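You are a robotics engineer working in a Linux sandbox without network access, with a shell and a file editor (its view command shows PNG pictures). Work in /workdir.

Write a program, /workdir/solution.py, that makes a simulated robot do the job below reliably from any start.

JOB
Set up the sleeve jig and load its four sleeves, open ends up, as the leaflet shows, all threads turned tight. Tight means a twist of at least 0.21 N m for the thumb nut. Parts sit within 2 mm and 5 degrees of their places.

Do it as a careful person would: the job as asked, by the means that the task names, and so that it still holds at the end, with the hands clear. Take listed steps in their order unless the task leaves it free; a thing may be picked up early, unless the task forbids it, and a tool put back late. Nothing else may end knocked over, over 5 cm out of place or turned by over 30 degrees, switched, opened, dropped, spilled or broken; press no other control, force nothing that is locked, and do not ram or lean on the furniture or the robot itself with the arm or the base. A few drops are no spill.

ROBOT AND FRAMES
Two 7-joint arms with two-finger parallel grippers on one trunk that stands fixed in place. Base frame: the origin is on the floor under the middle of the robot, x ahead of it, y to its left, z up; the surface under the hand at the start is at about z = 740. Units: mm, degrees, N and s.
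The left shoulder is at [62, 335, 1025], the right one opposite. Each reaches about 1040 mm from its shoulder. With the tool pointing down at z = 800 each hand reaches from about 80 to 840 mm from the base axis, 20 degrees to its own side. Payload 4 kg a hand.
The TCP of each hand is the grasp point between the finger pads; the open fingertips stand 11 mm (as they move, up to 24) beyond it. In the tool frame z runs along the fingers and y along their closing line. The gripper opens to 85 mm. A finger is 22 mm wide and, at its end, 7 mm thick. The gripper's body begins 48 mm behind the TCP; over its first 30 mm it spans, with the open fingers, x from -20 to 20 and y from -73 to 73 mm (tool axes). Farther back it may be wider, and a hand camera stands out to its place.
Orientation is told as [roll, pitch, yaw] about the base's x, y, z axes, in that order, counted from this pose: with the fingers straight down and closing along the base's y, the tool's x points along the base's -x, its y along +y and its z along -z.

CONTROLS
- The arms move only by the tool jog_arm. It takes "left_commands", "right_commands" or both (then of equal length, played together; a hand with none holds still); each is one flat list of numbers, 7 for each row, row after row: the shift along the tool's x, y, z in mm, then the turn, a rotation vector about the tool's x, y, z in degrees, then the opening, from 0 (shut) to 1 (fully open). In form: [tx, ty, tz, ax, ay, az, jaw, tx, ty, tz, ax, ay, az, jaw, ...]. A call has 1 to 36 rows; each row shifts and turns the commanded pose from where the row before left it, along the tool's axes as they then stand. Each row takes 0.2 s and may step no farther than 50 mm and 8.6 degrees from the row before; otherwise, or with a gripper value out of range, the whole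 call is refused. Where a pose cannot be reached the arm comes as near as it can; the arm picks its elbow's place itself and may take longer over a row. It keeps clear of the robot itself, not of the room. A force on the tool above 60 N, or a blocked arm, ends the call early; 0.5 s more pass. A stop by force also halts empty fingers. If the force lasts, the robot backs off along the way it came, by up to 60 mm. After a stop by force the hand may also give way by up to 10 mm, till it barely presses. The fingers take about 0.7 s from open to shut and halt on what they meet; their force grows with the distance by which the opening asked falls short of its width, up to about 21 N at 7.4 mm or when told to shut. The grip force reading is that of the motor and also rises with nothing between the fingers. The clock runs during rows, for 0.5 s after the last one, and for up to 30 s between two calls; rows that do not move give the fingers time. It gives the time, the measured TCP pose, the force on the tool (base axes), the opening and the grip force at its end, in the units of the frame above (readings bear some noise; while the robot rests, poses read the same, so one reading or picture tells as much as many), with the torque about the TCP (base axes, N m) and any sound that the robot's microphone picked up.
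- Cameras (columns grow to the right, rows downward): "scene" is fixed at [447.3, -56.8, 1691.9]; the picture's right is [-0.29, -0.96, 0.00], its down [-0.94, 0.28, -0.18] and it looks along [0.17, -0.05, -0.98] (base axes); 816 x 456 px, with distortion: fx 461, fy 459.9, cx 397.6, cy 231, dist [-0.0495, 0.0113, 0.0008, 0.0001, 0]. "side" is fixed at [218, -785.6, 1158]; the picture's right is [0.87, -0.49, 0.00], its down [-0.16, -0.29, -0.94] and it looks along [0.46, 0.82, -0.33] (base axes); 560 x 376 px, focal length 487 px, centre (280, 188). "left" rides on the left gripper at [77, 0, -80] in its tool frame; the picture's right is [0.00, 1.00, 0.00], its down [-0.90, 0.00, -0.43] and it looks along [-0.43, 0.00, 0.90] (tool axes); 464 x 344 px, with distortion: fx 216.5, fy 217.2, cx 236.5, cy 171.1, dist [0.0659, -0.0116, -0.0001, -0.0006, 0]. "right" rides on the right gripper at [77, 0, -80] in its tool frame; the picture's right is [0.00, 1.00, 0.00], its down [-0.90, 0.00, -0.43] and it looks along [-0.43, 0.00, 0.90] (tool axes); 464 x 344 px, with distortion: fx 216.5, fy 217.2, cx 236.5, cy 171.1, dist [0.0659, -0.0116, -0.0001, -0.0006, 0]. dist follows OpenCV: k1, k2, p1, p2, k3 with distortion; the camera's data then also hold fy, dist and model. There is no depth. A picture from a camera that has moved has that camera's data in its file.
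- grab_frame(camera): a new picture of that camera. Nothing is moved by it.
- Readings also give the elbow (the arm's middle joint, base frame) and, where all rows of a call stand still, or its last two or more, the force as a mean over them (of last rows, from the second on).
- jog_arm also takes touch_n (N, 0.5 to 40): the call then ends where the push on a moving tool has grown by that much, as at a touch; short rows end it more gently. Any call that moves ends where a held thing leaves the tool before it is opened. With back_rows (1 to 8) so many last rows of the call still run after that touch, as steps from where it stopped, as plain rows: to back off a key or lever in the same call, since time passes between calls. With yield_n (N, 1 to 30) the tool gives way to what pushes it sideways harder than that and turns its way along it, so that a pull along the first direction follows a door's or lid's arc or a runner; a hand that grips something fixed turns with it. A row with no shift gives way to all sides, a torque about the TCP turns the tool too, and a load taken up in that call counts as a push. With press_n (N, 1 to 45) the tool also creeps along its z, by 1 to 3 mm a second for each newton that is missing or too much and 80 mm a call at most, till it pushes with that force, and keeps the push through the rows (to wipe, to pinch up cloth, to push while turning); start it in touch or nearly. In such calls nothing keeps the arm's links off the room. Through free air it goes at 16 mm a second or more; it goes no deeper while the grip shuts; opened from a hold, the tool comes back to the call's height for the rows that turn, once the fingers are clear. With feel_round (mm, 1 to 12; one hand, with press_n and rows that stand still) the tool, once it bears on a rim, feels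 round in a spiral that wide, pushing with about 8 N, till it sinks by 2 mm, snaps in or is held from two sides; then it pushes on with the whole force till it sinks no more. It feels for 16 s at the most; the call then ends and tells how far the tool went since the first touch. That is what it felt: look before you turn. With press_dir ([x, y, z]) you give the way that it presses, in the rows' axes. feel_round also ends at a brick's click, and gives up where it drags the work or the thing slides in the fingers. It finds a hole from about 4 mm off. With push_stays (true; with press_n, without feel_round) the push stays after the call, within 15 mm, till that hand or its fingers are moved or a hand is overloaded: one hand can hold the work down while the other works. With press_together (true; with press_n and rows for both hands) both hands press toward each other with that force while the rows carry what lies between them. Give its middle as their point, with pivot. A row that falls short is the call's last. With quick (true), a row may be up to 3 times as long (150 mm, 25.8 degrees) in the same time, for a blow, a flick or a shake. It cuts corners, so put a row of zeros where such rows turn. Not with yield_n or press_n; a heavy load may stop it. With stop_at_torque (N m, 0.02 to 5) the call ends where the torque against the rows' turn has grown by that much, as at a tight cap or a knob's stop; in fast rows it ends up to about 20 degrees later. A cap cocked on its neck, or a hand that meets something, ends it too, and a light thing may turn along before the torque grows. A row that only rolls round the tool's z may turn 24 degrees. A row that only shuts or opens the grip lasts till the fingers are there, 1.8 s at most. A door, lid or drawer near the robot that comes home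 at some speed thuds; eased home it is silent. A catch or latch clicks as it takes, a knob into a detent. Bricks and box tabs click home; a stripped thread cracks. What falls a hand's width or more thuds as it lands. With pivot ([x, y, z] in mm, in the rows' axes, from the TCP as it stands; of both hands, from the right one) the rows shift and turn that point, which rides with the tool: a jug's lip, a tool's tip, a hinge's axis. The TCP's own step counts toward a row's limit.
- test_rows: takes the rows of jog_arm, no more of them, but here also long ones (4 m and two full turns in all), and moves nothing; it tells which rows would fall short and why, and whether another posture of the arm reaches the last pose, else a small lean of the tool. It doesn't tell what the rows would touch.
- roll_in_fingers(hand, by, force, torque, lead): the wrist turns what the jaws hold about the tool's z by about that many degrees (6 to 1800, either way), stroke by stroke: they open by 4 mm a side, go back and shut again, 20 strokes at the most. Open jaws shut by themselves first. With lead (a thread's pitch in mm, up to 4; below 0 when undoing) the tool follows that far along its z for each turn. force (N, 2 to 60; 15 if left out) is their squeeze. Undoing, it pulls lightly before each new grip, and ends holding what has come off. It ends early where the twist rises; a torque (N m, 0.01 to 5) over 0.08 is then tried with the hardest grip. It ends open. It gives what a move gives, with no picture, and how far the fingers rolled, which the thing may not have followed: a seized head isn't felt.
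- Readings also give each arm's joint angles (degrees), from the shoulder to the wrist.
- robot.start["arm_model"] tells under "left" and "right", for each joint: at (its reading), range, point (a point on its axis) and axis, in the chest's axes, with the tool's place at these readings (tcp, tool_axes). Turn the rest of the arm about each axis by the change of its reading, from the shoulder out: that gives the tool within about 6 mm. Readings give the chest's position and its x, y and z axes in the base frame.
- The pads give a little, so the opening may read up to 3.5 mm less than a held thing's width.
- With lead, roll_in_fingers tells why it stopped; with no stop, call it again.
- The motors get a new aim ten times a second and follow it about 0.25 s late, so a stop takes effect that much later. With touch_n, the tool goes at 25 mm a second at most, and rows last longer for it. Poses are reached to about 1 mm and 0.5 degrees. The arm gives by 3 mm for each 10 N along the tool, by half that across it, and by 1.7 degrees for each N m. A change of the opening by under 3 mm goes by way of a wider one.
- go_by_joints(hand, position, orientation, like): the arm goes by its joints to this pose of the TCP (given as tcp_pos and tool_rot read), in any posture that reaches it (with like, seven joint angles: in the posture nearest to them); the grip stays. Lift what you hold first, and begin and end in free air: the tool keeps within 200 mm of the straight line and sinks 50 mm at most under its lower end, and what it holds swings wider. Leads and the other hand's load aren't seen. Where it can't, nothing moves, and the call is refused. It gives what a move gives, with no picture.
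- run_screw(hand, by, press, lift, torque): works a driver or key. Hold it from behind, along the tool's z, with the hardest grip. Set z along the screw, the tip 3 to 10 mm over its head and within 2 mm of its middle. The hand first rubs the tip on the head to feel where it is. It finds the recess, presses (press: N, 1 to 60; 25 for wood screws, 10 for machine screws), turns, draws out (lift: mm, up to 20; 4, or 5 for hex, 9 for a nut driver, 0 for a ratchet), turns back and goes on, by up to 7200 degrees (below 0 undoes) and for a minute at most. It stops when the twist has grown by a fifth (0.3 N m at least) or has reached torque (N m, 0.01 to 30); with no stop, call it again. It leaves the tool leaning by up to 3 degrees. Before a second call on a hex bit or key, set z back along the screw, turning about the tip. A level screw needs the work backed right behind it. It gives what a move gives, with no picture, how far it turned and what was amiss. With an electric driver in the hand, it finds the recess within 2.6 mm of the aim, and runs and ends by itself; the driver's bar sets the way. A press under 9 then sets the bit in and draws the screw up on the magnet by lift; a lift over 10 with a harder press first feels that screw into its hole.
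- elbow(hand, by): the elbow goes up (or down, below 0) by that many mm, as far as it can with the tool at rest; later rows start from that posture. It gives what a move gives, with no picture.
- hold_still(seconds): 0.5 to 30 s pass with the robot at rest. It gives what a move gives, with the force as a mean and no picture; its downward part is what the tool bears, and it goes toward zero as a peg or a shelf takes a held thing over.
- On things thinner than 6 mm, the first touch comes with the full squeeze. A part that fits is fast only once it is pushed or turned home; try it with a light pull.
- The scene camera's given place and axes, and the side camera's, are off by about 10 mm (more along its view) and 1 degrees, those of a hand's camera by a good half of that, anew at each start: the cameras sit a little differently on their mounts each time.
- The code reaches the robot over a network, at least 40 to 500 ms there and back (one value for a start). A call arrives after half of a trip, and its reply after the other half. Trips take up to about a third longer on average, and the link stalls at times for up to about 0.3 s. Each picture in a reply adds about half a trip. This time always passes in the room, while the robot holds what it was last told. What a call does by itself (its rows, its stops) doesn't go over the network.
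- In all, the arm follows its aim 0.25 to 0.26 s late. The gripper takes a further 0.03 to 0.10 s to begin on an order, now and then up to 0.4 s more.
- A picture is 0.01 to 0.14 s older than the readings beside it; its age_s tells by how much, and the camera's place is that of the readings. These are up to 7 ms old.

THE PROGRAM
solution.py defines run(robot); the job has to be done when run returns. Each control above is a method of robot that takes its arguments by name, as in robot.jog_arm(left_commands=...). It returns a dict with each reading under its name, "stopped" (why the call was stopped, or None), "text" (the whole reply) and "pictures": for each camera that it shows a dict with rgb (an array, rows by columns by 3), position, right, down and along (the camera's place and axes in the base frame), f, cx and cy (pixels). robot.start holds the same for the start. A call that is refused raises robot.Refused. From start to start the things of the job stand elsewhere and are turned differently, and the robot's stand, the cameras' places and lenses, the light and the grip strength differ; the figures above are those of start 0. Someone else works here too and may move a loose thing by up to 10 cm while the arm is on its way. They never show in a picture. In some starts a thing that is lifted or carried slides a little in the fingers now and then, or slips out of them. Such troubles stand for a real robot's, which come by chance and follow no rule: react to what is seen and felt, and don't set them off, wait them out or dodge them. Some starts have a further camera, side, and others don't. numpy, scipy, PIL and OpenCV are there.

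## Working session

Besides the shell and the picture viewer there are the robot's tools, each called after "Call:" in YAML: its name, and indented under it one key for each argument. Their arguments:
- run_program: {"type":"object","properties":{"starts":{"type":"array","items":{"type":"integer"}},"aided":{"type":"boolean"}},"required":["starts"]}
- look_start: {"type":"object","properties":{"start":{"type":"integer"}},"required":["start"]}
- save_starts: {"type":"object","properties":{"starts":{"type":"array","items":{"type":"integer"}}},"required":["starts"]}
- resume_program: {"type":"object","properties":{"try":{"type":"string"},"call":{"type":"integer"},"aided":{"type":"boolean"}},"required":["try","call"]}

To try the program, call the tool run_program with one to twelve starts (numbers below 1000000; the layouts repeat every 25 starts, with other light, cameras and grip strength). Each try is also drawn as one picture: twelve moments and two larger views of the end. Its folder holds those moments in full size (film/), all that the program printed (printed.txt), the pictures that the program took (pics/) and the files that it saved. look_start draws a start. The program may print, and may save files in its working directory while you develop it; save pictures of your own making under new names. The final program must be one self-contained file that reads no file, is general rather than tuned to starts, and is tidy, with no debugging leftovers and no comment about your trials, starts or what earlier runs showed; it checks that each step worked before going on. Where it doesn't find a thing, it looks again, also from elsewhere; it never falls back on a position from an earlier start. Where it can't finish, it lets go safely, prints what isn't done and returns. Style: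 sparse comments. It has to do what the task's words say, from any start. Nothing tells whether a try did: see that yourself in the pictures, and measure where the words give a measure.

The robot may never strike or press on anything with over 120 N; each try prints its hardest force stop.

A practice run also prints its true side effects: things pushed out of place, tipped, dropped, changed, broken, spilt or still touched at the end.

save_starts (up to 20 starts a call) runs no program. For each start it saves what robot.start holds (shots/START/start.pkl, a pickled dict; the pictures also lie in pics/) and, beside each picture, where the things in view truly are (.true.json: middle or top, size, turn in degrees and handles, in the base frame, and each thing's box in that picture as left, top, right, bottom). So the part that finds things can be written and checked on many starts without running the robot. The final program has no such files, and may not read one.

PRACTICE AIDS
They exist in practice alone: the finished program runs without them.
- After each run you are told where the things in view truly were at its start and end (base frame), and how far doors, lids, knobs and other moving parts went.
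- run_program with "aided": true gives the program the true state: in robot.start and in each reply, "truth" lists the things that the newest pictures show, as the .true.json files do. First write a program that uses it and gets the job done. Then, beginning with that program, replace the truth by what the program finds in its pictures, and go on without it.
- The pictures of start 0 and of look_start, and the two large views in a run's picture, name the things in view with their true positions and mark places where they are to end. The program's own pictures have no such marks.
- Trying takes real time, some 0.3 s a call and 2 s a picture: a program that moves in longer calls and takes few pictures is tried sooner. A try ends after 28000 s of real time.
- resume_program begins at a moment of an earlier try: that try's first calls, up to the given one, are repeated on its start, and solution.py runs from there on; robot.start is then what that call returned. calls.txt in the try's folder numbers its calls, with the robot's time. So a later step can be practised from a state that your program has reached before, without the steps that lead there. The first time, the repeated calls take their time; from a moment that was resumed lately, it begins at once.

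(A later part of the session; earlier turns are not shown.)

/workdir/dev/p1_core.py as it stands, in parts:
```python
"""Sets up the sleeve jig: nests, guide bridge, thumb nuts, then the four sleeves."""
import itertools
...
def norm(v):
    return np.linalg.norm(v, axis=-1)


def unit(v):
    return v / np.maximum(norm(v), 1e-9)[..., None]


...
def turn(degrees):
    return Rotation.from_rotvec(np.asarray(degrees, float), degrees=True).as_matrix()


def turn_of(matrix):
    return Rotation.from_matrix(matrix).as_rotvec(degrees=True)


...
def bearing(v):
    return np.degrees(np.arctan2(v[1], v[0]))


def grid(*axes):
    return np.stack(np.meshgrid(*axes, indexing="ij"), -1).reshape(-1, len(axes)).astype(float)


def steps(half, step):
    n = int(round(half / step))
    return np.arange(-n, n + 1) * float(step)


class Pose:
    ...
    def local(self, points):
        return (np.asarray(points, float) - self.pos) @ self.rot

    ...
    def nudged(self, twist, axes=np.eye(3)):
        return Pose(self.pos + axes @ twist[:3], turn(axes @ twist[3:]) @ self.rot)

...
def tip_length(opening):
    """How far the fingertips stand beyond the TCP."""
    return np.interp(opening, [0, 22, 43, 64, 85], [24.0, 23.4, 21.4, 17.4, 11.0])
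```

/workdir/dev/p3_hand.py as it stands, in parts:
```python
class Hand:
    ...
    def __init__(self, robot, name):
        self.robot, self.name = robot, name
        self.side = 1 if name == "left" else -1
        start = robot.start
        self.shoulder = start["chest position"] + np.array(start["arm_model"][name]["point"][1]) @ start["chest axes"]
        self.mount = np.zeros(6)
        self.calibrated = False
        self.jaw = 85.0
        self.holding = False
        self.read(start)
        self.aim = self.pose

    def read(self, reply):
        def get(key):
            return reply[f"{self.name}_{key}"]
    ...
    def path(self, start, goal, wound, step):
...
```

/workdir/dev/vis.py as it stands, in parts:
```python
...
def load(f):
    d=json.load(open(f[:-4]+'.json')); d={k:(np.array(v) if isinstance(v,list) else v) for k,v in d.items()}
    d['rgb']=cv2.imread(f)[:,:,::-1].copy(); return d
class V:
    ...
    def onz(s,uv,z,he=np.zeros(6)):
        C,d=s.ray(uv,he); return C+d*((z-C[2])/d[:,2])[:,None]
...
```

View /tmp/m.png

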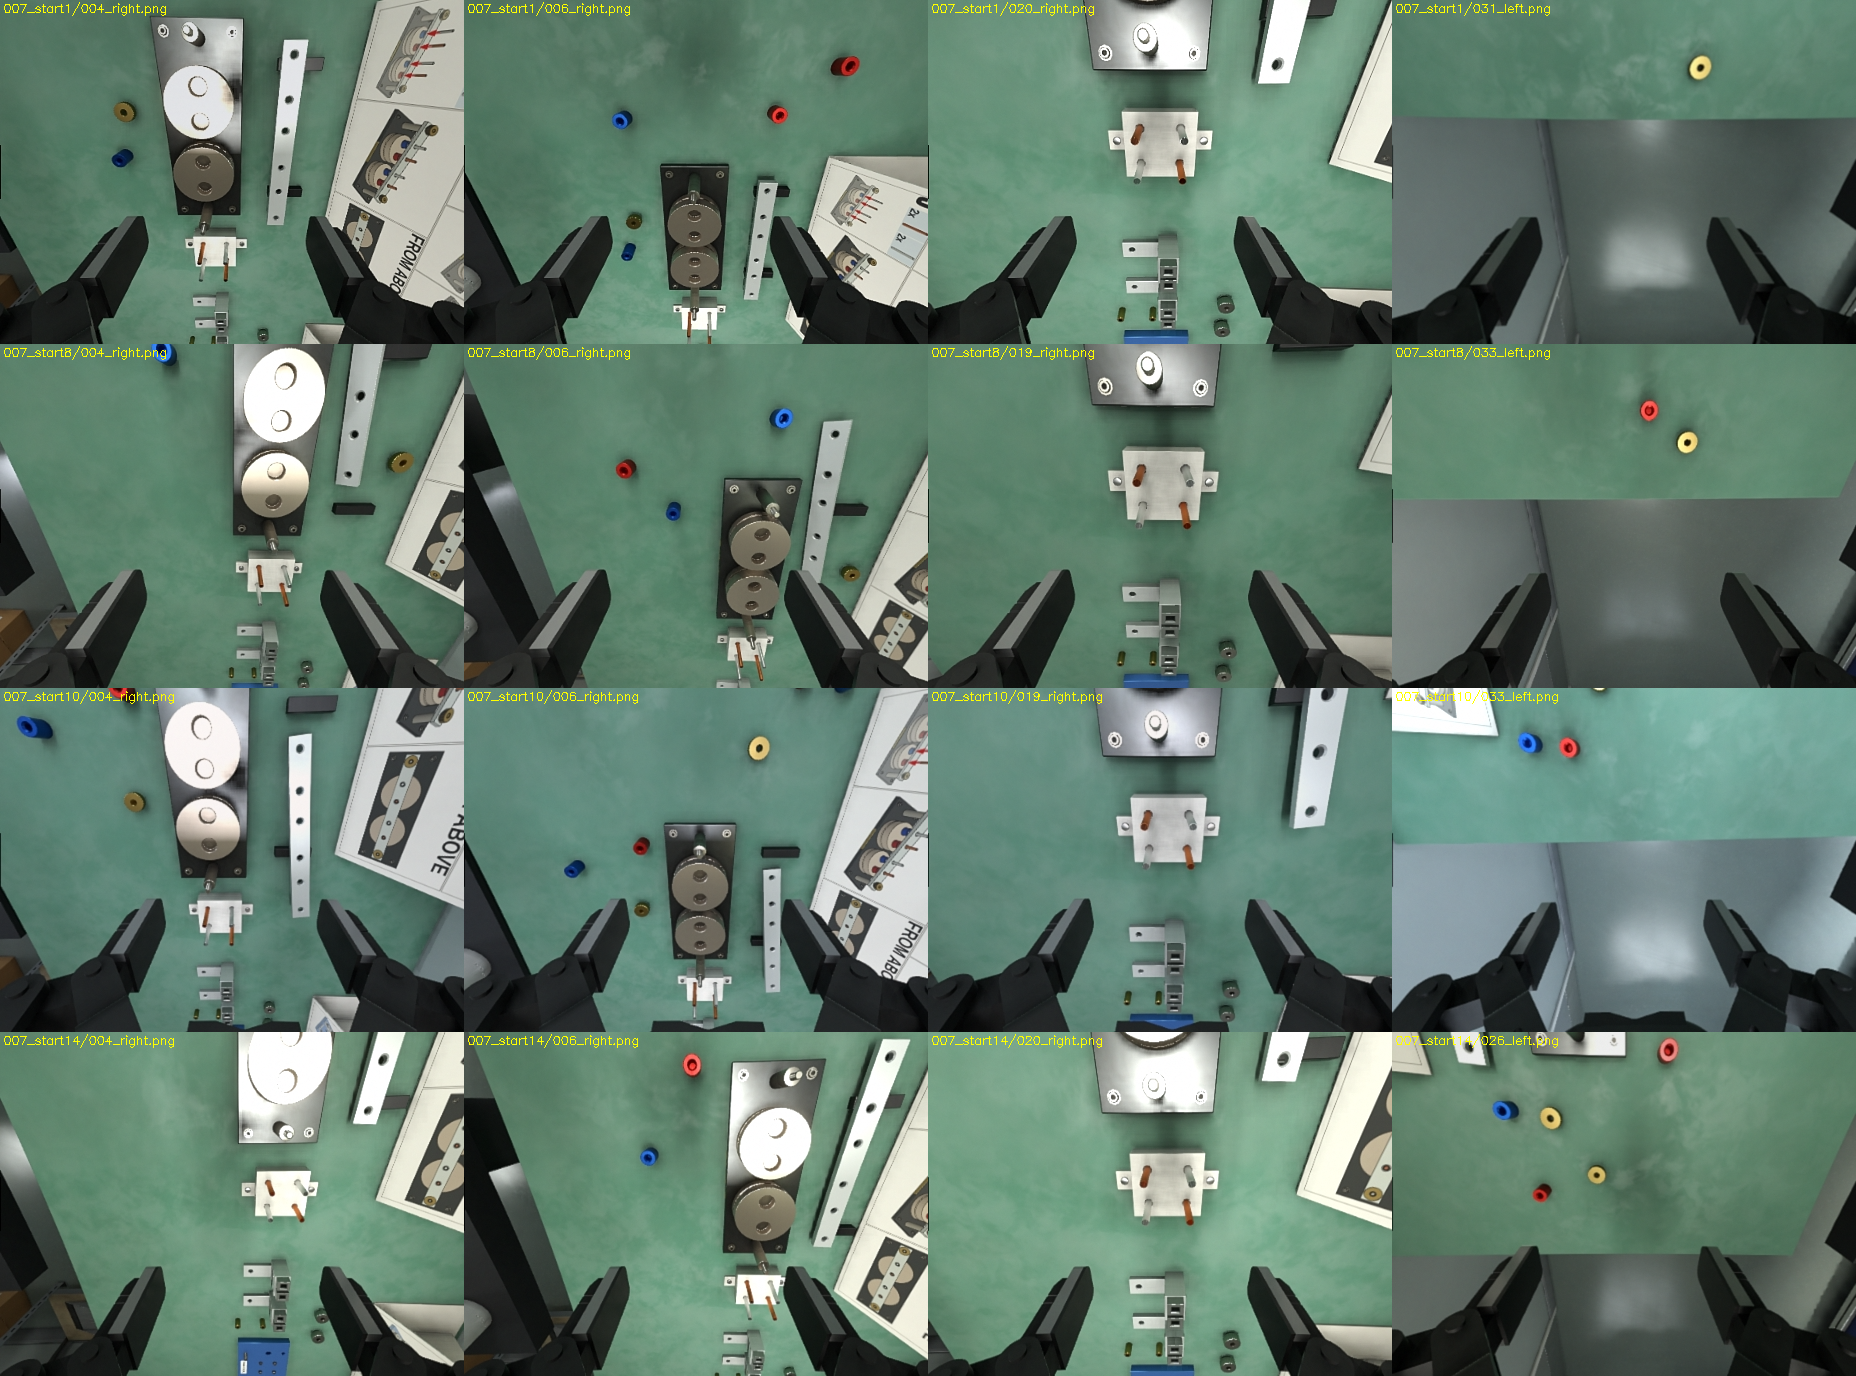

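```bash
cd /workdir; cat > dev/p2_vision.py <<'E'


# Shapes, in mm. The jig's origin is midway between the discs' top faces; its y runs to the left.
BENCH = -45.0
POCKET_FLOOR = -12.0
POST_SHOULDER = 24.0
STUD_TOP = 41.0
POSTS = (128.0, -128.0)
STATIONS = ((74.0, "blue", "aluminium"), (30.0, "red", "copper"), (-30.0, "blue", "aluminium"), (-74.0, "red", "copper"))


def ring(radius, z, count, y=0.0):
    a = np.arange(count) * 2 * np.pi / count
    return np.c_[radius * np.cos(a), y + radius * np.sin(a), 0 * a + z, -np.sin(a), np.cos(a), 0 * a]


def segment(a, b, count):
    a, b = np.array(a, float), np.array(b, float)
    return np.c_[a + (np.arange(count)[:, None] + 0.5) / count * (b - a), np.tile(unit(b - a), (count, 1))]


def rectangle(half_x, half_y, z, spacing):
    corners = [(half_x, half_y, z), (-half_x, half_y, z), (-half_x, -half_y, z), (half_x, -half_y, z)]
    return np.vstack([segment(a, b, int(norm(np.subtract(a, b)) / spacing))
                      for a, b in zip(corners, corners[1:] + corners[:1])])


def jig_outline(eye):
    return np.vstack([ring(45.7, 0, 90, y) for y in (-52, 52)] + [ring(12.2, 0, 28, y) for y, _, _ in STATIONS])


class Cylinder:
    """A round part, its axis along z and its open end at +z."""

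    def __init__(self, name, colour, radius, height, rim, bore, through):
        self.name, self.colour, self.radius, self.height = name, colour, radius, height
        self.rim, self.bore, self.through = rim, bore, through
        self.width = 2 * radius

    def outline(self, eye):
        half, parts = self.height / 2, []
        for end in (1, -1):
            count = int(np.clip(3.3 * self.radius, 20, 40))
            if end * eye[2] > half + 0.15 * norm(eye):
                parts.append(ring(self.rim, end * half, count))
                if self.bore and (end > 0 or self.through):
                    parts.append(ring(self.bore, end * half, 20))
            else:
                arc = ring(self.radius, end * half, count)
                parts.append(arc[arc[:, :2] @ eye[:2] > self.radius ** 2])
        distance = norm(eye[:2])
        if distance > 0.2 * norm(eye):
            for side in (1, -1):
                a = np.arctan2(eye[1], eye[0]) + side * np.arccos(self.radius / distance)
                foot = self.radius * np.array([np.cos(a), np.sin(a), 0])
                parts.append(segment(foot - half * Z, foot + half * Z, int(self.height / 2.2)))
        return np.vstack(parts)

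    def surface(self):
        return np.vstack([ring(self.radius, z, 12)[:, :3] for z in np.linspace(-0.5, 0.5, 6) * self.height])


class Bar:
    """The guide bridge, its length along y."""
    name, colour, width, height, length = "guide bridge", "grey", 30.0, 10.0, 288.0
    holes = POSTS + tuple(y for y, _, _ in STATIONS)

    def outline(self, eye):
        parts = [rectangle(14.8, 143.8, 5, 4)] + [ring(6.0, 5, 16, y) for y in self.holes]
        if abs(eye[0]) > 30:
            parts.append(segment((15 * np.sign(eye[0]), -144, -5), (15 * np.sign(eye[0]), 144, -5), 36))
        return np.vstack(parts)

    def surface(self):
        return grid([-15, 15], steps(144, 8), [-5, 5])


NESTS = {colour: Cylinder(f"{colour} nest", colour, 11.0, 26.0, 10.6, 6.0, False) for colour in ("red", "blue")}
SLEEVES = {metal: Cylinder(f"{metal} sleeve", metal, 4.0, 65.0, 3.8, 0, False) for metal in ("copper", "aluminium")}
NUT = Cylinder("thumb nut", "brass", 14.0, 16.0, 13.4, 4.9, True)
BRIDGE = Bar()


def finger_hulls(opening):
    """Corner points of the convex pieces of both fingers, in the tool frame."""
    half, tip = opening / 2, tip_length(opening)
    pieces = [(11, [(half, tip), (half + 7.5, tip), (half + 8, tip - 15), (half + 15, tip - 38), (half, tip - 38)]),
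              (18, [(half + 1, tip - 39), (half + 19, tip - 37), (62 + half / 4, -56), (62 + half / 4, -80), (12, -80)])]
    return [np.array([(x, side * y, z) for y, z in profile for x in (-depth, depth)])
            for depth, profile in pieces for side in (1, -1)]


class View:
    """A picture of a hand camera. `mount` is the correction to where that camera is said to sit."""

    def __init__(self, picture, mount, tool, opening):
        self.focal = np.array([picture["f"], picture.get("fy", picture["f"])])
        self.centre = np.array([picture["cx"], picture["cy"]])
        self.dist = np.array(picture.get("dist", np.zeros(5)), float)
        self.stated = Pose(picture["position"], np.c_[picture["right"], picture["down"], picture["along"]])
        self.tool, self.opening = tool, opening
        self.raw = cv2.GaussianBlur(picture["rgb"].astype(np.float32), (0, 0), 0.6)
        self.size = np.array(self.raw.shape[1::-1])
        self.remount(mount)
        self.sort_colours()
        self.find_edges()

    def remount(self, mount):
        self.camera = self.stated @ Pose(mount[:3], turn(mount[3:]))
        mask = np.ones(self.raw.shape[:2], np.uint8)
        for hull in finger_hulls(self.opening):
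            cv2.fillConvexPoly(mask, cv2.convexHull(np.round(self.project(self.tool(hull))).astype(np.int32)), 0)
        mask[:2], mask[-2:], mask[:, :3], mask[:, -2:] = 0, 0, 0, 0
        self.free = mask > 0

    def sort_colours(self):
        smooth = cv2.GaussianBlur(self.raw, (0, 0), 0.7) + 4
        red, blue = np.log(smooth[..., 0] / smooth[..., 1]), np.log(smooth[..., 2] / smooth[..., 1])
        mat = (red < -0.17) & (red > -0.8) & (blue < 0.08) & (smooth[..., 1] > 50)
        if mat.sum() > 500:
            red, blue = red - np.median(red[mat]) - 0.36, blue - np.median(blue[mat]) - 0.25
        self.light = smooth[..., 1] / (np.median(smooth[..., 1][mat]) if mat.any() else 128)
        bench = (np.abs(red + 0.42) < 0.22) & (np.abs(blue + 0.25) < 0.2) & (self.light > 0.2)
        pale = (np.abs(red) < 0.21) & (np.abs(blue + 0.03) < 0.25) & (self.light > 0.6)
        self.colours = {
            "bench": bench,
            "grey": pale,
            "aluminium": pale,
            "red": (red > 0.55) & (blue > -0.3),
            "blue": (blue > 0.3) & (red < -0.3),
            "copper": (red > 0.25) & (blue < -0.3),
            "brass": (red > -0.12) & (red < 0.4) & (blue < np.where(self.light > 1.5, -0.17, -0.36)),
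        }

    def find_edges(self):
        """Edge direction (doubled angle) times a strength that saturates."""
        image = np.log(self.raw + 30)
        gx, gy = (cv2.Sobel(image, cv2.CV_32F, *d, scale=1 / 8) for d in ((1, 0), (0, 1)))
        field = np.dstack([(gx * gx - gy * gy).sum(-1), 2 * (gx * gy).sum(-1)])
        strength = norm(field)[..., None]
        self.field = cv2.GaussianBlur(field / (strength + 0.07 ** 2), (0, 0), 0.8)

    def project(self, points, camera=None):
        q = (camera or self.camera).local(points)
        x, y = q[..., 0] / np.maximum(q[..., 2], 1), q[..., 1] / np.maximum(q[..., 2], 1)
        k1, k2, p1, p2, k3 = self.dist
        r = np.minimum(x * x + y * y, 2.5)
        gain = 1 + r * (k1 + r * (k2 + r * k3)) + 2 * (p1 * y + p2 * x)
        return np.clip(np.stack([x * gain + p2 * r, y * gain + p1 * r], -1) * self.focal + self.centre, -3000, 3000)

    def ray(self, pixel):
        matrix = np.array([[self.focal[0], 0, self.centre[0]], [0, self.focal[1], self.centre[1]], [0, 0, 1]])
        return unit(self.camera.rot @ [*cv2.undistortPoints(np.array([[pixel]], float), matrix, self.dist).ravel(), 1])

    def on_level(self, pixel, z):
        ray = self.ray(pixel)
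        return self.camera.pos + ray * (z - self.camera.pos[2]) / min(ray[2], -0.05)

    def at(self, image, pixels):
        index = np.clip(np.round(pixels), 0, self.size - 1).astype(int)
        return image[index[..., 1], index[..., 0]]

    def sees(self, points):
        return self.at(self.free, self.project(points))

    def share(self, colour, points):
        """The part of the visible points that has this colour."""
        pixels = self.project(points)
        seen = self.at(self.free, pixels)
        return self.at(self.colours[colour], pixels)[seen].sum() / max(seen.sum(), 0.3 * len(points))

    def trace(self, outline, pose, floor=-np.inf):
        """The outline's visible points in its own frame, their pixels and their normals in the picture."""
        model = outline(pose.local(self.camera.pos))
        points = pose(model[:, :3])
        pixels = self.project(points)
        tangents = unit(self.project(pose(model[:, :3] + 0.1 * model[:, 3:])) - pixels)
        keep = self.at(self.free, pixels) & (points[:, 2] > floor)
        return model[keep, :3], pixels[keep], np.c_[tangents[:, 1], -tangents[:, 0]][keep]

    def edge_match(self, pixels, normals):
        doubled = np.c_[normals[:, 0] ** 2 - normals[:, 1] ** 2, 2 * normals[:, 0] * normals[:, 1]]
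        return (self.at(self.field, pixels) * doubled).sum(-1) * self.at(self.free, pixels)

    def nearest_edges(self, pixels, normals, span):
        """The strongest edge near each pixel along its normal, and whether there is one."""
        t = steps(span + 1, 0.25)
        xy = pixels[:, None] + normals[:, None] * t[:, None]
        profile = np.stack([map_coordinates(self.raw[..., c], [xy[..., 1], xy[..., 0]], order=1, mode="nearest")
                            for c in range(3)], -1)
        slope, t = norm(profile[:, 4:] - profile[:, :-4]), t[2:-2]
        best = np.clip((slope * np.exp(-0.5 * (t / span) ** 2)).argmax(1), 2, len(t) - 3)
        before, peak, after = (slope[np.arange(len(best)), best + d] for d in (-2, 0, 2))
        offset = t[best] + np.clip(0.25 * (before - after) / np.minimum(before - 2 * peak + after, -1e-6), -0.5, 0.5)
        found = (peak > 3 + 0.02 * profile.mean((1, 2))) & (peak >= before) & (peak >= after)
        return pixels + normals * offset[:, None], found


def search(views, outline, poses, shifts, floor=-np.inf):
    """The pose and shift at which the outline lies best on edges, with its score."""
    best = (-1.0, poses[0])
    for pose in poses:
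        total, count = np.zeros(len(shifts)), 0
        for view in views:
            points, _, normals = view.trace(outline, pose, floor)
            total += view.edge_match(view.project(pose(points) + shifts[:, None]), normals).sum(-1)
            count += len(points)
        score = total / max(count, 30)
        if score.max() > best[0]:
            best = (score.max(), pose + shifts[score.argmax()])
    return best


def matches(view, outline, pose, span, floor=-np.inf):
    points, pixels, normals = view.trace(outline, pose, floor)
    if not len(points):
        return points, pixels, normals, 0
    edges, found = view.nearest_edges(pixels, normals, span)
    return points[found], edges[found], normals[found], len(points)


def refine(views, outline, pose, spread, axes=np.eye(3), floor=-np.inf, spans=(3, 2, 1.5, 1.2)):
    """Fits the outline to edges. `spread` is the doubt in shift and turn about `axes`.

    Returns the pose and the part of the outline that lies on an edge."""
    spread, twist = np.maximum(spread, 1e-3), np.zeros(6)
    for span in spans:
        found = [matches(view, outline, pose.nudged(twist, axes), span, floor) for view in views]

        def errors(twist):
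            moved = pose.nudged(twist, axes)
            return np.concatenate([((view.project(moved(points)) - edges) * normals).sum(1)
                                   for view, (points, edges, normals, _) in zip(views, found)])
        for _ in range(3):
            error = errors(twist)
            slope = np.stack([errors(twist + 0.01 * d) - error for d in np.eye(6)], 1) / 0.01
            weight = 1 / (1 + (error / (0.3 * span)) ** 2)
            twist = twist - np.linalg.solve(slope.T * weight @ slope + np.diag(spread ** -2),
                                            slope.T @ (weight * error) + twist / spread ** 2)
    return pose.nudged(twist, axes), (np.abs(errors(twist)) < 0.7).sum() / max(sum(f[3] for f in found), 30)


def spot_jig(view, z):
    """Looks for the two discs on the level z."""
    places = grid(np.arange(300, 950, 3), np.arange(-600, 450, 3), [z])
    places = places[view.sees(places)]
    middle = Pose(view.on_level(view.centre * [1, 0.7], z))
    rim = ring(45.7, 0, 32)
    normals = view.project(middle(rim[:, :3] + 0.1 * rim[:, 3:])) - view.project(middle(rim[:, :3]))
    score = view.edge_match(view.project(places[:, None] + rim[:, :3]), unit(normals[:, ::-1] * [1, -1])).mean(1)
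    peaks = []
    for _ in range(8):
        peaks.append(places[score.argmax()])
        score[norm(places - peaks[-1]) < 15] = -1
    best = (0.0, None)
    for a, b in itertools.combinations(peaks, 2):
        if abs(norm(a - b) - 104) < 14:
            pose = Pose((a + b) / 2, turn(((bearing(a - b)) % 180 - 90) * Z))
            best = max(best, fit_jig([view], pose, 6)[::-1], key=lambda fit: fit[0])
    return best[1] if best[0] > 0.5 else None


def fit_jig(views, guess, doubt):
    poses = [guess.nudged(np.r_[0, 0, dz, 0, 0, yaw]) for dz in (-9, -4.5, 0, 4.5, 9) for yaw in (-2, 0, 2)]
    _, pose = search(views, jig_outline, poses, grid(steps(doubt, 1.5), steps(doubt, 1.5), [0]))
    return refine(views, jig_outline, pose, [9, 9, 9, 1, 1, 3])


def calibrate(views, jig, jig_known):
    """The camera's mount and the jig's pose from several views of the jig, and how well they agree."""
    found = []
    for view in views:
        pose, support = fit_jig([view], jig, 21)
        found.append(matches(view, jig_outline, pose, 1.5) if support > 0.45 else None)
    views, found = [v for v, f in zip(views, found) if f], [f for f in found if f]
    if len(views) < 2:
        return np.zeros(6), jig, 0.0
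    spread = np.r_[8, 8, 8, 1.5, 1.5, 1.5, [0.02 if jig_known else 50] * 4]

    def jig_at(p):
        return jig.nudged(np.r_[p[6:9], 0, 0, p[9]])

    def errors(p):
        mount, pose = Pose(p[:3], turn(p[3:6])), jig_at(p)
        return np.concatenate([((view.project(pose(points), view.stated @ mount) - edges) * normals).sum(1)
                               for view, (points, edges, normals, _) in zip(views, found)] + [0.3 * p / spread])
    p = least_squares(errors, np.zeros(10), loss="soft_l1").x
    for span in (2, 1.5, 1.2):
        for view in views:
            view.remount(p[:6])
        found = [matches(view, jig_outline, jig_at(p), span) for view in views]
        p = least_squares(errors, p, loss="cauchy", f_scale=0.3).x
    return p[:6], jig_at(p), (np.abs(errors(p)[:-10]) < 0.7).sum() / sum(f[3] for f in found)
E
cat > dev/off.py <<'E'
import sys,glob,pickle,cv2,numpy as np,time
def code(*names):
    g={'__name__':'sol'}
    exec(compile(''.join(open('/workdir/dev/'+n).read() for n in names),'sol','exec'),g); return g
np.set_printoptions(precision=2,suppress=True,linewidth=200)
def frames(run,g):
    """[(call number, hand, picture, tool pose, opening)] and the log"""
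    log=pickle.load(open(f'/workdir/runs/{run}/log.pkl','rb'))
    files=[f for f in sorted(glob.glob(f'/workdir/runs/{run}/pics/*.png'),key=lambda f:int(f.split('/')[-1].split('_')[0])) if not f.split('/')[-1].startswith('000_')]
    out=[]; last=log[0][2]
    for n,(name,k,rep) in enumerate(log):
        if 'left_tcp_pos' in rep: last=rep
        if name=='grab_frame':
            h=k['camera']; pic=dict(rep['pictures'][h]); f=files[len(out)]; pic['rgb']=cv2.imread(f)[:,:,::-1].copy(); pic['file']=f
            if h not in('left','right'): out.append((n,h,pic,None,None)); continue
            rot=g['Rotation'].from_euler('xyz',last[h+'_tool_rot'],degrees=True).as_matrix()@g['TOOL_DOWN']
            out.append((n,h,pic,g['Pose'](last[h+'_tcp_pos'],rot),last[h+'_opening']))
    return out,log
def things(log,upto=None):
    T={}
    for name,k,rep in log[:upto]:
        t=rep.get('truth')
        if t:
            for q in (t['things'] if isinstance(t,dict) else t): T[q['name'],tuple(q['centre'])]=q
    return list(T.values())
def show(v,items=(),sc=2,mask=False):
    im=cv2.resize(np.clip(v.raw[:,:,::-1],0,255).astype(np.uint8),None,fx=sc,fy=sc,interpolation=cv2.INTER_CUBIC)
    if mask:
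        cs,_=cv2.findContours(cv2.resize(v.free.astype(np.uint8),im.shape[1::-1],interpolation=0),cv2.RETR_LIST,cv2.CHAIN_APPROX_NONE); cv2.drawContours(im,cs,-1,(0,255,255),1)
    for o,p in items:
        for u in v.trace(o,p)[1]: cv2.circle(im,(int(round((u[0]+.5)*sc-.5)),int(round((u[1]+.5)*sc-.5))),1 if sc>2 else 0,(255,0,255),-1)
    return im
def colours(v):
    im=np.zeros(v.raw.shape,np.uint8)
    for k,c in dict(bench=(0,90,0),grey=(200,200,200),brass=(0,255,255),copper=(0,120,255),red=(0,0,255),blue=(255,0,0)).items(): im[v.colours[k]]=c
    return im
def tile(ims,cols,out='/tmp/m.png'):
    h=max(i.shape[0] for i in ims); w=max(i.shape[1] for i in ims)
    W=np.zeros((h*((len(ims)+cols-1)//cols),w*cols,3),np.uint8)
    for k,i in enumerate(ims): W[h*(k//cols):h*(k//cols)+i.shape[0],w*(k%cols):w*(k%cols)+i.shape[1]]=i
    cv2.imwrite(out,W)
E
cat > /tmp/a.py <<'E'
import sys; sys.path.insert(0,'/workdir/dev')
from off import *
g=code('p1_core.py','p2_vision.py'); globals().update({k:v for k,v in g.items() if k[0]!='_'})
ims=[]; S={}
for run in ['007_start1','007_start8','007_start10','007_start14']:
    fr,log=frames(run,g)
    R=[View(p,np.zeros(6),t,o) for n,h,p,t,o in fr if h=='right']; L=[View(p,np.zeros(6),t,o) for n,h,p,t,o in fr if h=='left']
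    t=time.time(); js=[spot_jig(v,785) for v in R[:2]]; print(run,[j and j.pos for j in js],time.time()-t)
    j=next(j for j in js if j); j=Pose([*j.pos[:2],785],turn(turn_of(j.rot)*Z))
    t=time.time(); m,j,q=calibrate(R[2:6]+R[:2],j,False); print(' R',m,j.pos,turn_of(j.rot),q,time.time()-t)
    m2,j2,q=calibrate(R[2:6],j,False); print(' R4',m2,j2.pos,turn_of(j2.rot),q)
    ml,jl,q=calibrate(L[1:4],j,True); print(' L',ml,q)
    m3,jl,q=calibrate(L[1:4],j,False); print(' Lfree',m3,jl.pos,q)
    for v in R: v.remount(m)
    for v in L: v.remount(ml)
    S[run]=(m,ml,j.pos,j.rot)
    T=things(log)
    for v in R[7:]+L[4:]:
        c=v.tool([0,0,115]); q=min(T,key=lambda q:norm(np.array(q['centre'])-c))
        K=BRIDGE if 'bridge' in q['name'] else NUT if 'nut' in q['name'] else NESTS['red']
        if K is BRIDGE:
            p,s=refine([v],K.outline,search([v],K.outline,[Pose(q['centre'],turn((q['yaw']+90)*Z)@turn(r*Y)@turn(a*X)) for r in (0,-20,-42) for a in(-5,0,5)],grid(steps(4,1),steps(4,1),[0]))[1],[5,5,5,3,10,3])
        else:
            p,s=refine([v],K.outline,search([v],K.outline,[Pose([*q['centre'][:2],j.pos[2]+BENCH+K.height/2])],grid(steps(6,1),steps(6,1),[0]))[1],[5,5,0,0,0,0])
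        print('   ',q['name'],q['centre'],p.pos-q['centre'],turn_of(p.rot) if K is BRIDGE else '',round(s,2))
    ims+=[show(R[0],sc=1,mask=True),colours(R[0]),colours(R[1]),colours(L[0])]
pickle.dump(S,open('/tmp/cal.pkl','wb'))
tile(ims,4)
E
python3 /tmp/a.py
```

```text
007_start1 [array([ 549.1 , -219.88,  783.65]), array([ 548.25, -217.59,  786.7 ])] 3.4686546325683594
 R [ 4.64  0.14 -1.18  0.06  0.22 -0.23] [ 554.93 -219.51  785.17] [0.   0.   0.14] 0.8550228310502284 8.254466772079468
 R4 [ 4.99  0.57 -1.21  0.17  0.13 -0.14] [ 554.92 -219.51  785.21] [0.   0.   0.02] 0.8904109589041096
 L [ 0.95 -0.37  3.97 -0.52  0.56 -0.24] 0.8047945205479452
 Lfree [ 0.96 -0.67  4.35 -0.55  0.57 -0.25] [ 554.37 -218.8   784.8 ] 0.7945205479452054
    blue nest [423.0, -256.0, 753.0] [ 0.49 -0.34  0.17]  0.78
    guide bridge [677.0, -237.0, 759.0] [ 0.24 -0.    0.67] [-0.09 -1.27 -0.25] 0.82
    thumb nut [441.0, -185.0, 748.0] [0.49 0.69 0.17]  0.67
    red nest [754.0, 76.0, 753.0] [-0.37  0.76  0.17]  0.6
    blue nest [449.0, 6.0, 753.0] [-0.81  0.75  0.17]  0.64
    red nest [677.0, 15.0, 753.0] [-0.43  1.3   0.17]  0.62
    thumb nut [502.0, 179.0, 748.0] [-0.85  0.96  0.17]  0.5
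007_start8 [array([ 652.58, -164.35,  794.76]), array([ 650.89, -163.62,  793.33])] 3.375758171081543
 R [ 0.26 -3.29 10.47 -0.71  0.42 -0.22] [ 654.6  -169.12  785.02] [0.   0.   0.03] 0.8418949771689498 7.706701993942261
 R4 [ 0.72 -3.63 10.67 -0.78  0.3  -0.27] [ 654.68 -169.13  784.88] [0.   0.   0.06] 0.8587328767123288
 L [-2.37 -3.99  7.53  0.34 -0.29  0.28] 0.8481735159817352
 Lfree [-2.5  -3.98  7.38  0.32 -0.25  0.22] [ 654.54 -168.76  784.11] 0.8493150684931506
    blue nest [518.0, -72.0, 753.0] [0.27 0.72 0.02]  0.89
    red nest [453.0, -5.0, 753.0] [0.23 0.22 0.02]  0.89
    guide bridge [753.0, -84.0, 754.0] [-1.26  0.44  1.  ] [  2.08 -33.5    5.85] 0.67
    thumb nut [835.0, -196.0, 748.0] [-0.89  1.21  0.02]  0.7
    blue nest [664.0, 63.0, 753.0] [-0.72  0.85  0.02]  0.7
    red nest [577.0, 171.0, 753.0] [-1.03  1.45  0.02]  0.75
    thumb nut [522.0, 211.0, 748.0] [-1.46  0.83  0.02]  0.62
007_start10 [array([ 558.39, -170.91,  778.51]), array([ 557.93, -168.57,  781.74])] 3.474731922149658
 R [-1.72  1.77 -5.6  -0.   -0.26 -0.23] [ 554.99 -170.26  785.25] [0.   0.   0.08] 0.8361872146118722 8.182146787643433
 R4 [-0.57  2.36 -5.66  0.14 -0.58  0.15] [ 554.99 -170.25  785.33] [ 0.    0.   -0.38] 0.863013698630137
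 L [ -1.02   0.75 -12.56   0.4    0.04   0.81] 0.8022857142857143
 Lfree [ -0.9   -0.04 -11.61   0.32   0.04   0.77] [ 555.11 -171.04  784.29] 0.8070776255707762
    blue nest [342.0, -98.0, 753.0] [ 0.15 -0.73  0.25]  0.87
    red nest [459.0, -56.0, 753.0] [ 0.78 -0.52  0.25]  0.75
    guide bridge [696.0, -244.0, 758.0] [ 0.14 -1.12  0.02] [-4.76 -1.88  6.47] 0.72
    thumb nut [444.0, -188.0, 748.0] [-0.4  -0.51  0.25]  0.63
    red nest [679.0, 158.0, 753.0] [ 0.29 -0.73  0.25]  0.72
    blue nest [730.0, 153.0, 753.0] [ 0.73 -0.73  0.25]  0.74
    thumb nut [635.0, 84.0, 748.0] [-0.44 -0.74  0.25]  0.5
007_start14 [None, array([659.08, -30.63, 786.82])] 1.7535443305969238
 R [-1.44 -9.07 -4.04  0.33 -0.55  0.4 ] [655.21 -20.3  785.01] [ 0.    0.   -0.07] 0.8364336112892881 6.901481866836548
 R4 [-1.02 -9.06 -3.96  0.34 -0.66  0.43] [655.26 -20.29 784.93] [ 0.    0.   -0.12] 0.860445205479452
 L [ 2.62  0.09 -2.51 -0.54  0.72 -0.17] 0.8276255707762558
 Lfree [ 3.09  0.03 -1.78 -0.47  0.6   0.03] [656.18 -20.27 784.31] 0.83675799086758
    guide bridge [773.0, 0.0, 759.0] [ 0.26 -1.04 -0.07] [ 0.03 -0.97 -2.72] 0.79
    blue nest [480.0, 13.0, 753.0] [ 1.28 -0.53  0.01]  0.76
    red nest [547.0, 125.0, 753.0] [ 1.48 -0.36  0.01]  0.78
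    blue nest [759.0, 193.0, 753.0] [ 0.84 -0.91  0.01]  0.84
    red nest [732.0, 313.0, 753.0] [ 1.39 -0.37  0.01]  0.81
    thumb nut [643.0, 282.0, 748.0] [ 1.   -0.52  0.01]  0.6
    thumb nut [701.0, 201.0, 748.0] [ 1.34 -0.29  0.01]  0.54
```

View /tmp/m.png

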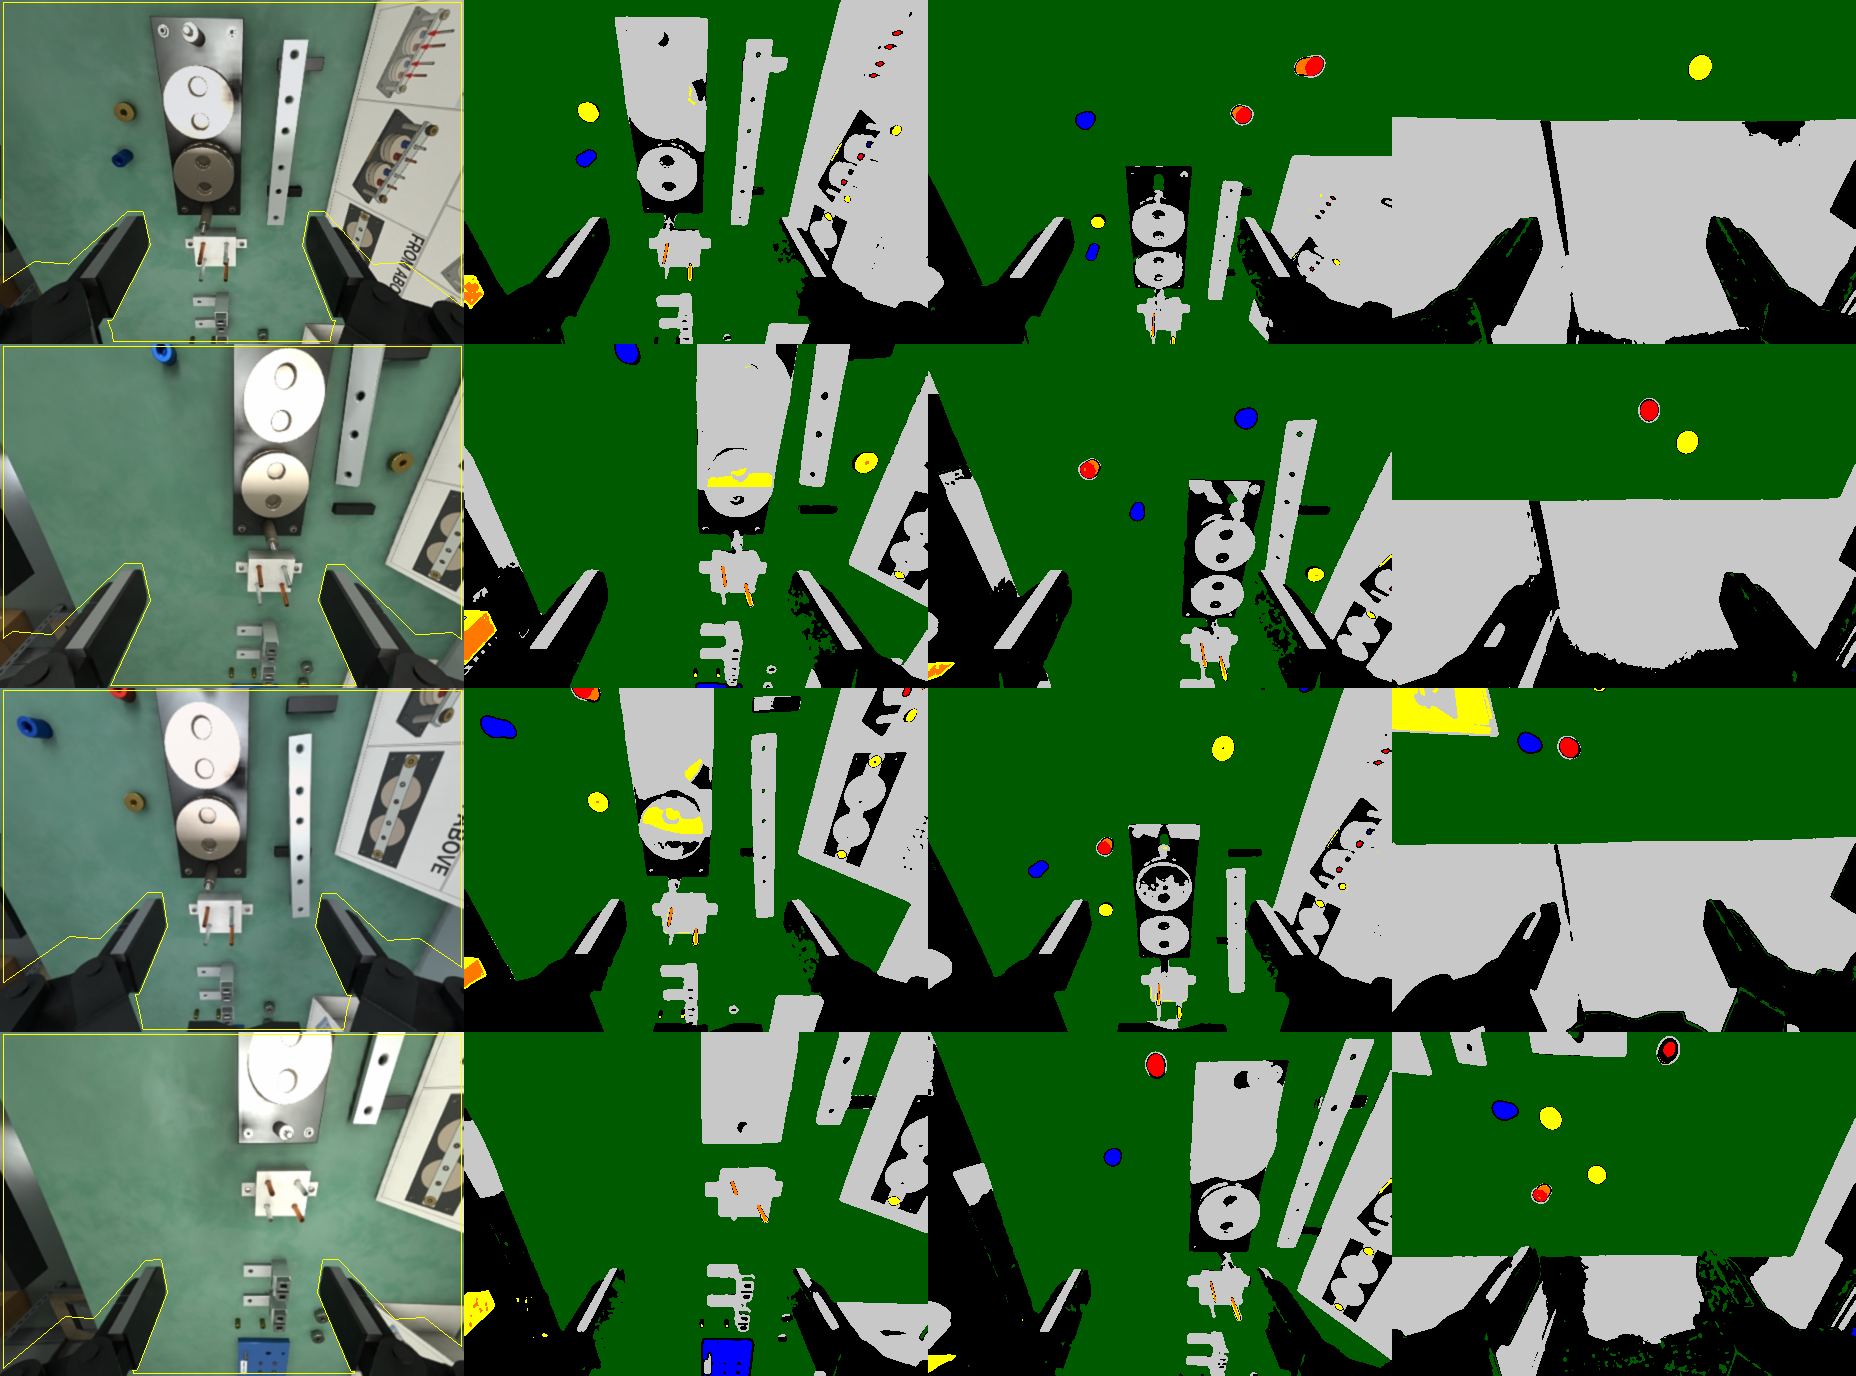

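```bash
cd /workdir; cat > /tmp/a.py <<'E'
import sys; sys.path.insert(0,'/workdir/dev')
from off import *
g=code('p1_core.py','p2_vision.py'); globals().update({k:v for k,v in g.items() if k[0]!='_'})
S=pickle.load(open('/tmp/cal.pkl','rb'))
def views(run):
    m,ml,jp,jr=S[run]; fr,log=frames(run,g)
    return [View(p,m if h=='right' else ml,t,o) for n,h,p,t,o in fr],Pose(jp,jr)
V,J=views('007_start10')
print('leaflet corners',V[0].on_level((337,166),740),[v.on_level((106,47),740) for v in V if abs(v.tool.pos[1]-250)<5])
# side edge of leaflet: plane containing the edge from start 0 pictures
import vis
he=np.load('/tmp/he0.npy')[:7]
A={n:vis.V(vis.load(f'runs/004_start0/pics/{n:03d}_right.png')) for n in (4,6,8,11,13,15)}
def tri(obs):
    M=np.zeros((3,3)); b=np.zeros(3)
    for n,(x,y) in obs:
        C,d=A[n].ray([((x%835)/1.8,(y%619)/1.8)],he); d=d[0]/np.linalg.norm(d); Q=np.eye(3)-np.outer(d,d); M+=Q; b+=Q@C
    return np.linalg.solve(M,b).round(1)
print(tri([(4,(626,22)),(6,(1659,20)),(15,(1467,1450))]),tri([(6,(878,12)),(8,(255,631)),(11,(1088,821)),(13,(36,1441))]))
print(tri([(4,(616,549)),(6,(1643,551))]),A[8].onz([(257/1.8,(1176-619)/1.8)],1005,he))
def fitshape(model,p,Vs):
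    for span in (4,3,2,1.5):
        f=[]
        for v in Vs:
            M=model(p); px=v.project(J(M[:,:3])); t=unit(v.project(J(M[:,:3]+.1*M[:,3:]))-px); n=np.c_[t[:,1],-t[:,0]]
            e,ok=v.nearest_edges(px,n,span); f.append((e,n,ok&v.at(v.free,px)))
        s=least_squares(lambda q:np.concatenate([((v.project(J(model(q)[:,:3]))-e)*n).sum(1)[ok] for v,(e,n,ok) in zip(Vs,f)]),p,loss='cauchy',f_scale=.4); p=s.x
    return p,np.median(abs(s.fun))
def rect(p,n=16):
    c=[(p[0]+a*p[3],p[1]+b*p[4],p[2]) for a,b in((1,1),(-1,1),(-1,-1),(1,-1))]
    return np.vstack([segment(a,b,n) for a,b in zip(c,c[1:]+c[:1])])
print('holder',fitshape(rect,np.array([10,-225,-15,40,38.]),V[:7]))
print('plate',fitshape(rect,np.array([0,0,-33,56,150.]),V[:6]))
print('rest',fitshape(rect,np.array([135,96,-31,30,7.]),V[:6]))
print('holes',fitshape(lambda p:np.vstack([ring(p[3],p[2],16)+[p[0]+a*p[4],p[1]+b*p[5],0,0,0,0] for a in(-1,1) for b in(-1,1)]),np.array([10,-225,-15,5.2,22,20]),[V[0],V[6]]))
ims=[cv2.resize(show(V[6])[100:450,280:680],None,fx=1.6,fy=1.6)]
V,J=views('007_start8')
ims+=[show(V[9],sc=2)[50:610],show(V[5],sc=2)[50:610,140:780],show(V[2],sc=2)[:560]]
tile(ims,2)
E
python3 /tmp/a.py
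```

```text
leaflet corners [ 769.83 -278.86  740.  ] [array([777.33, 142.43, 740.  ])]
[822.9  49.1 745.6] [ 815.3 -371.   746.7]
[ 965.8   43.7 1002.3] [[ 952.28 -369.25 1005.  ]]
holder (array([   9.87, -224.8 ,  -18.75,   39.92,   37.45]), np.float64(0.12587625699332827))
plate (array([ -0.31,  -0.19, -33.4 ,  57.16, 149.28]), np.float64(0.22226794961361396))
rest (array([135.49,  99.24, -32.36,  29.74,   8.89]), np.float64(0.1945351269709515))
holes (array([   9.65, -225.06,  -19.21,    4.99,   22.  ,   20.01]), np.float64(0.16214485437966633))
```

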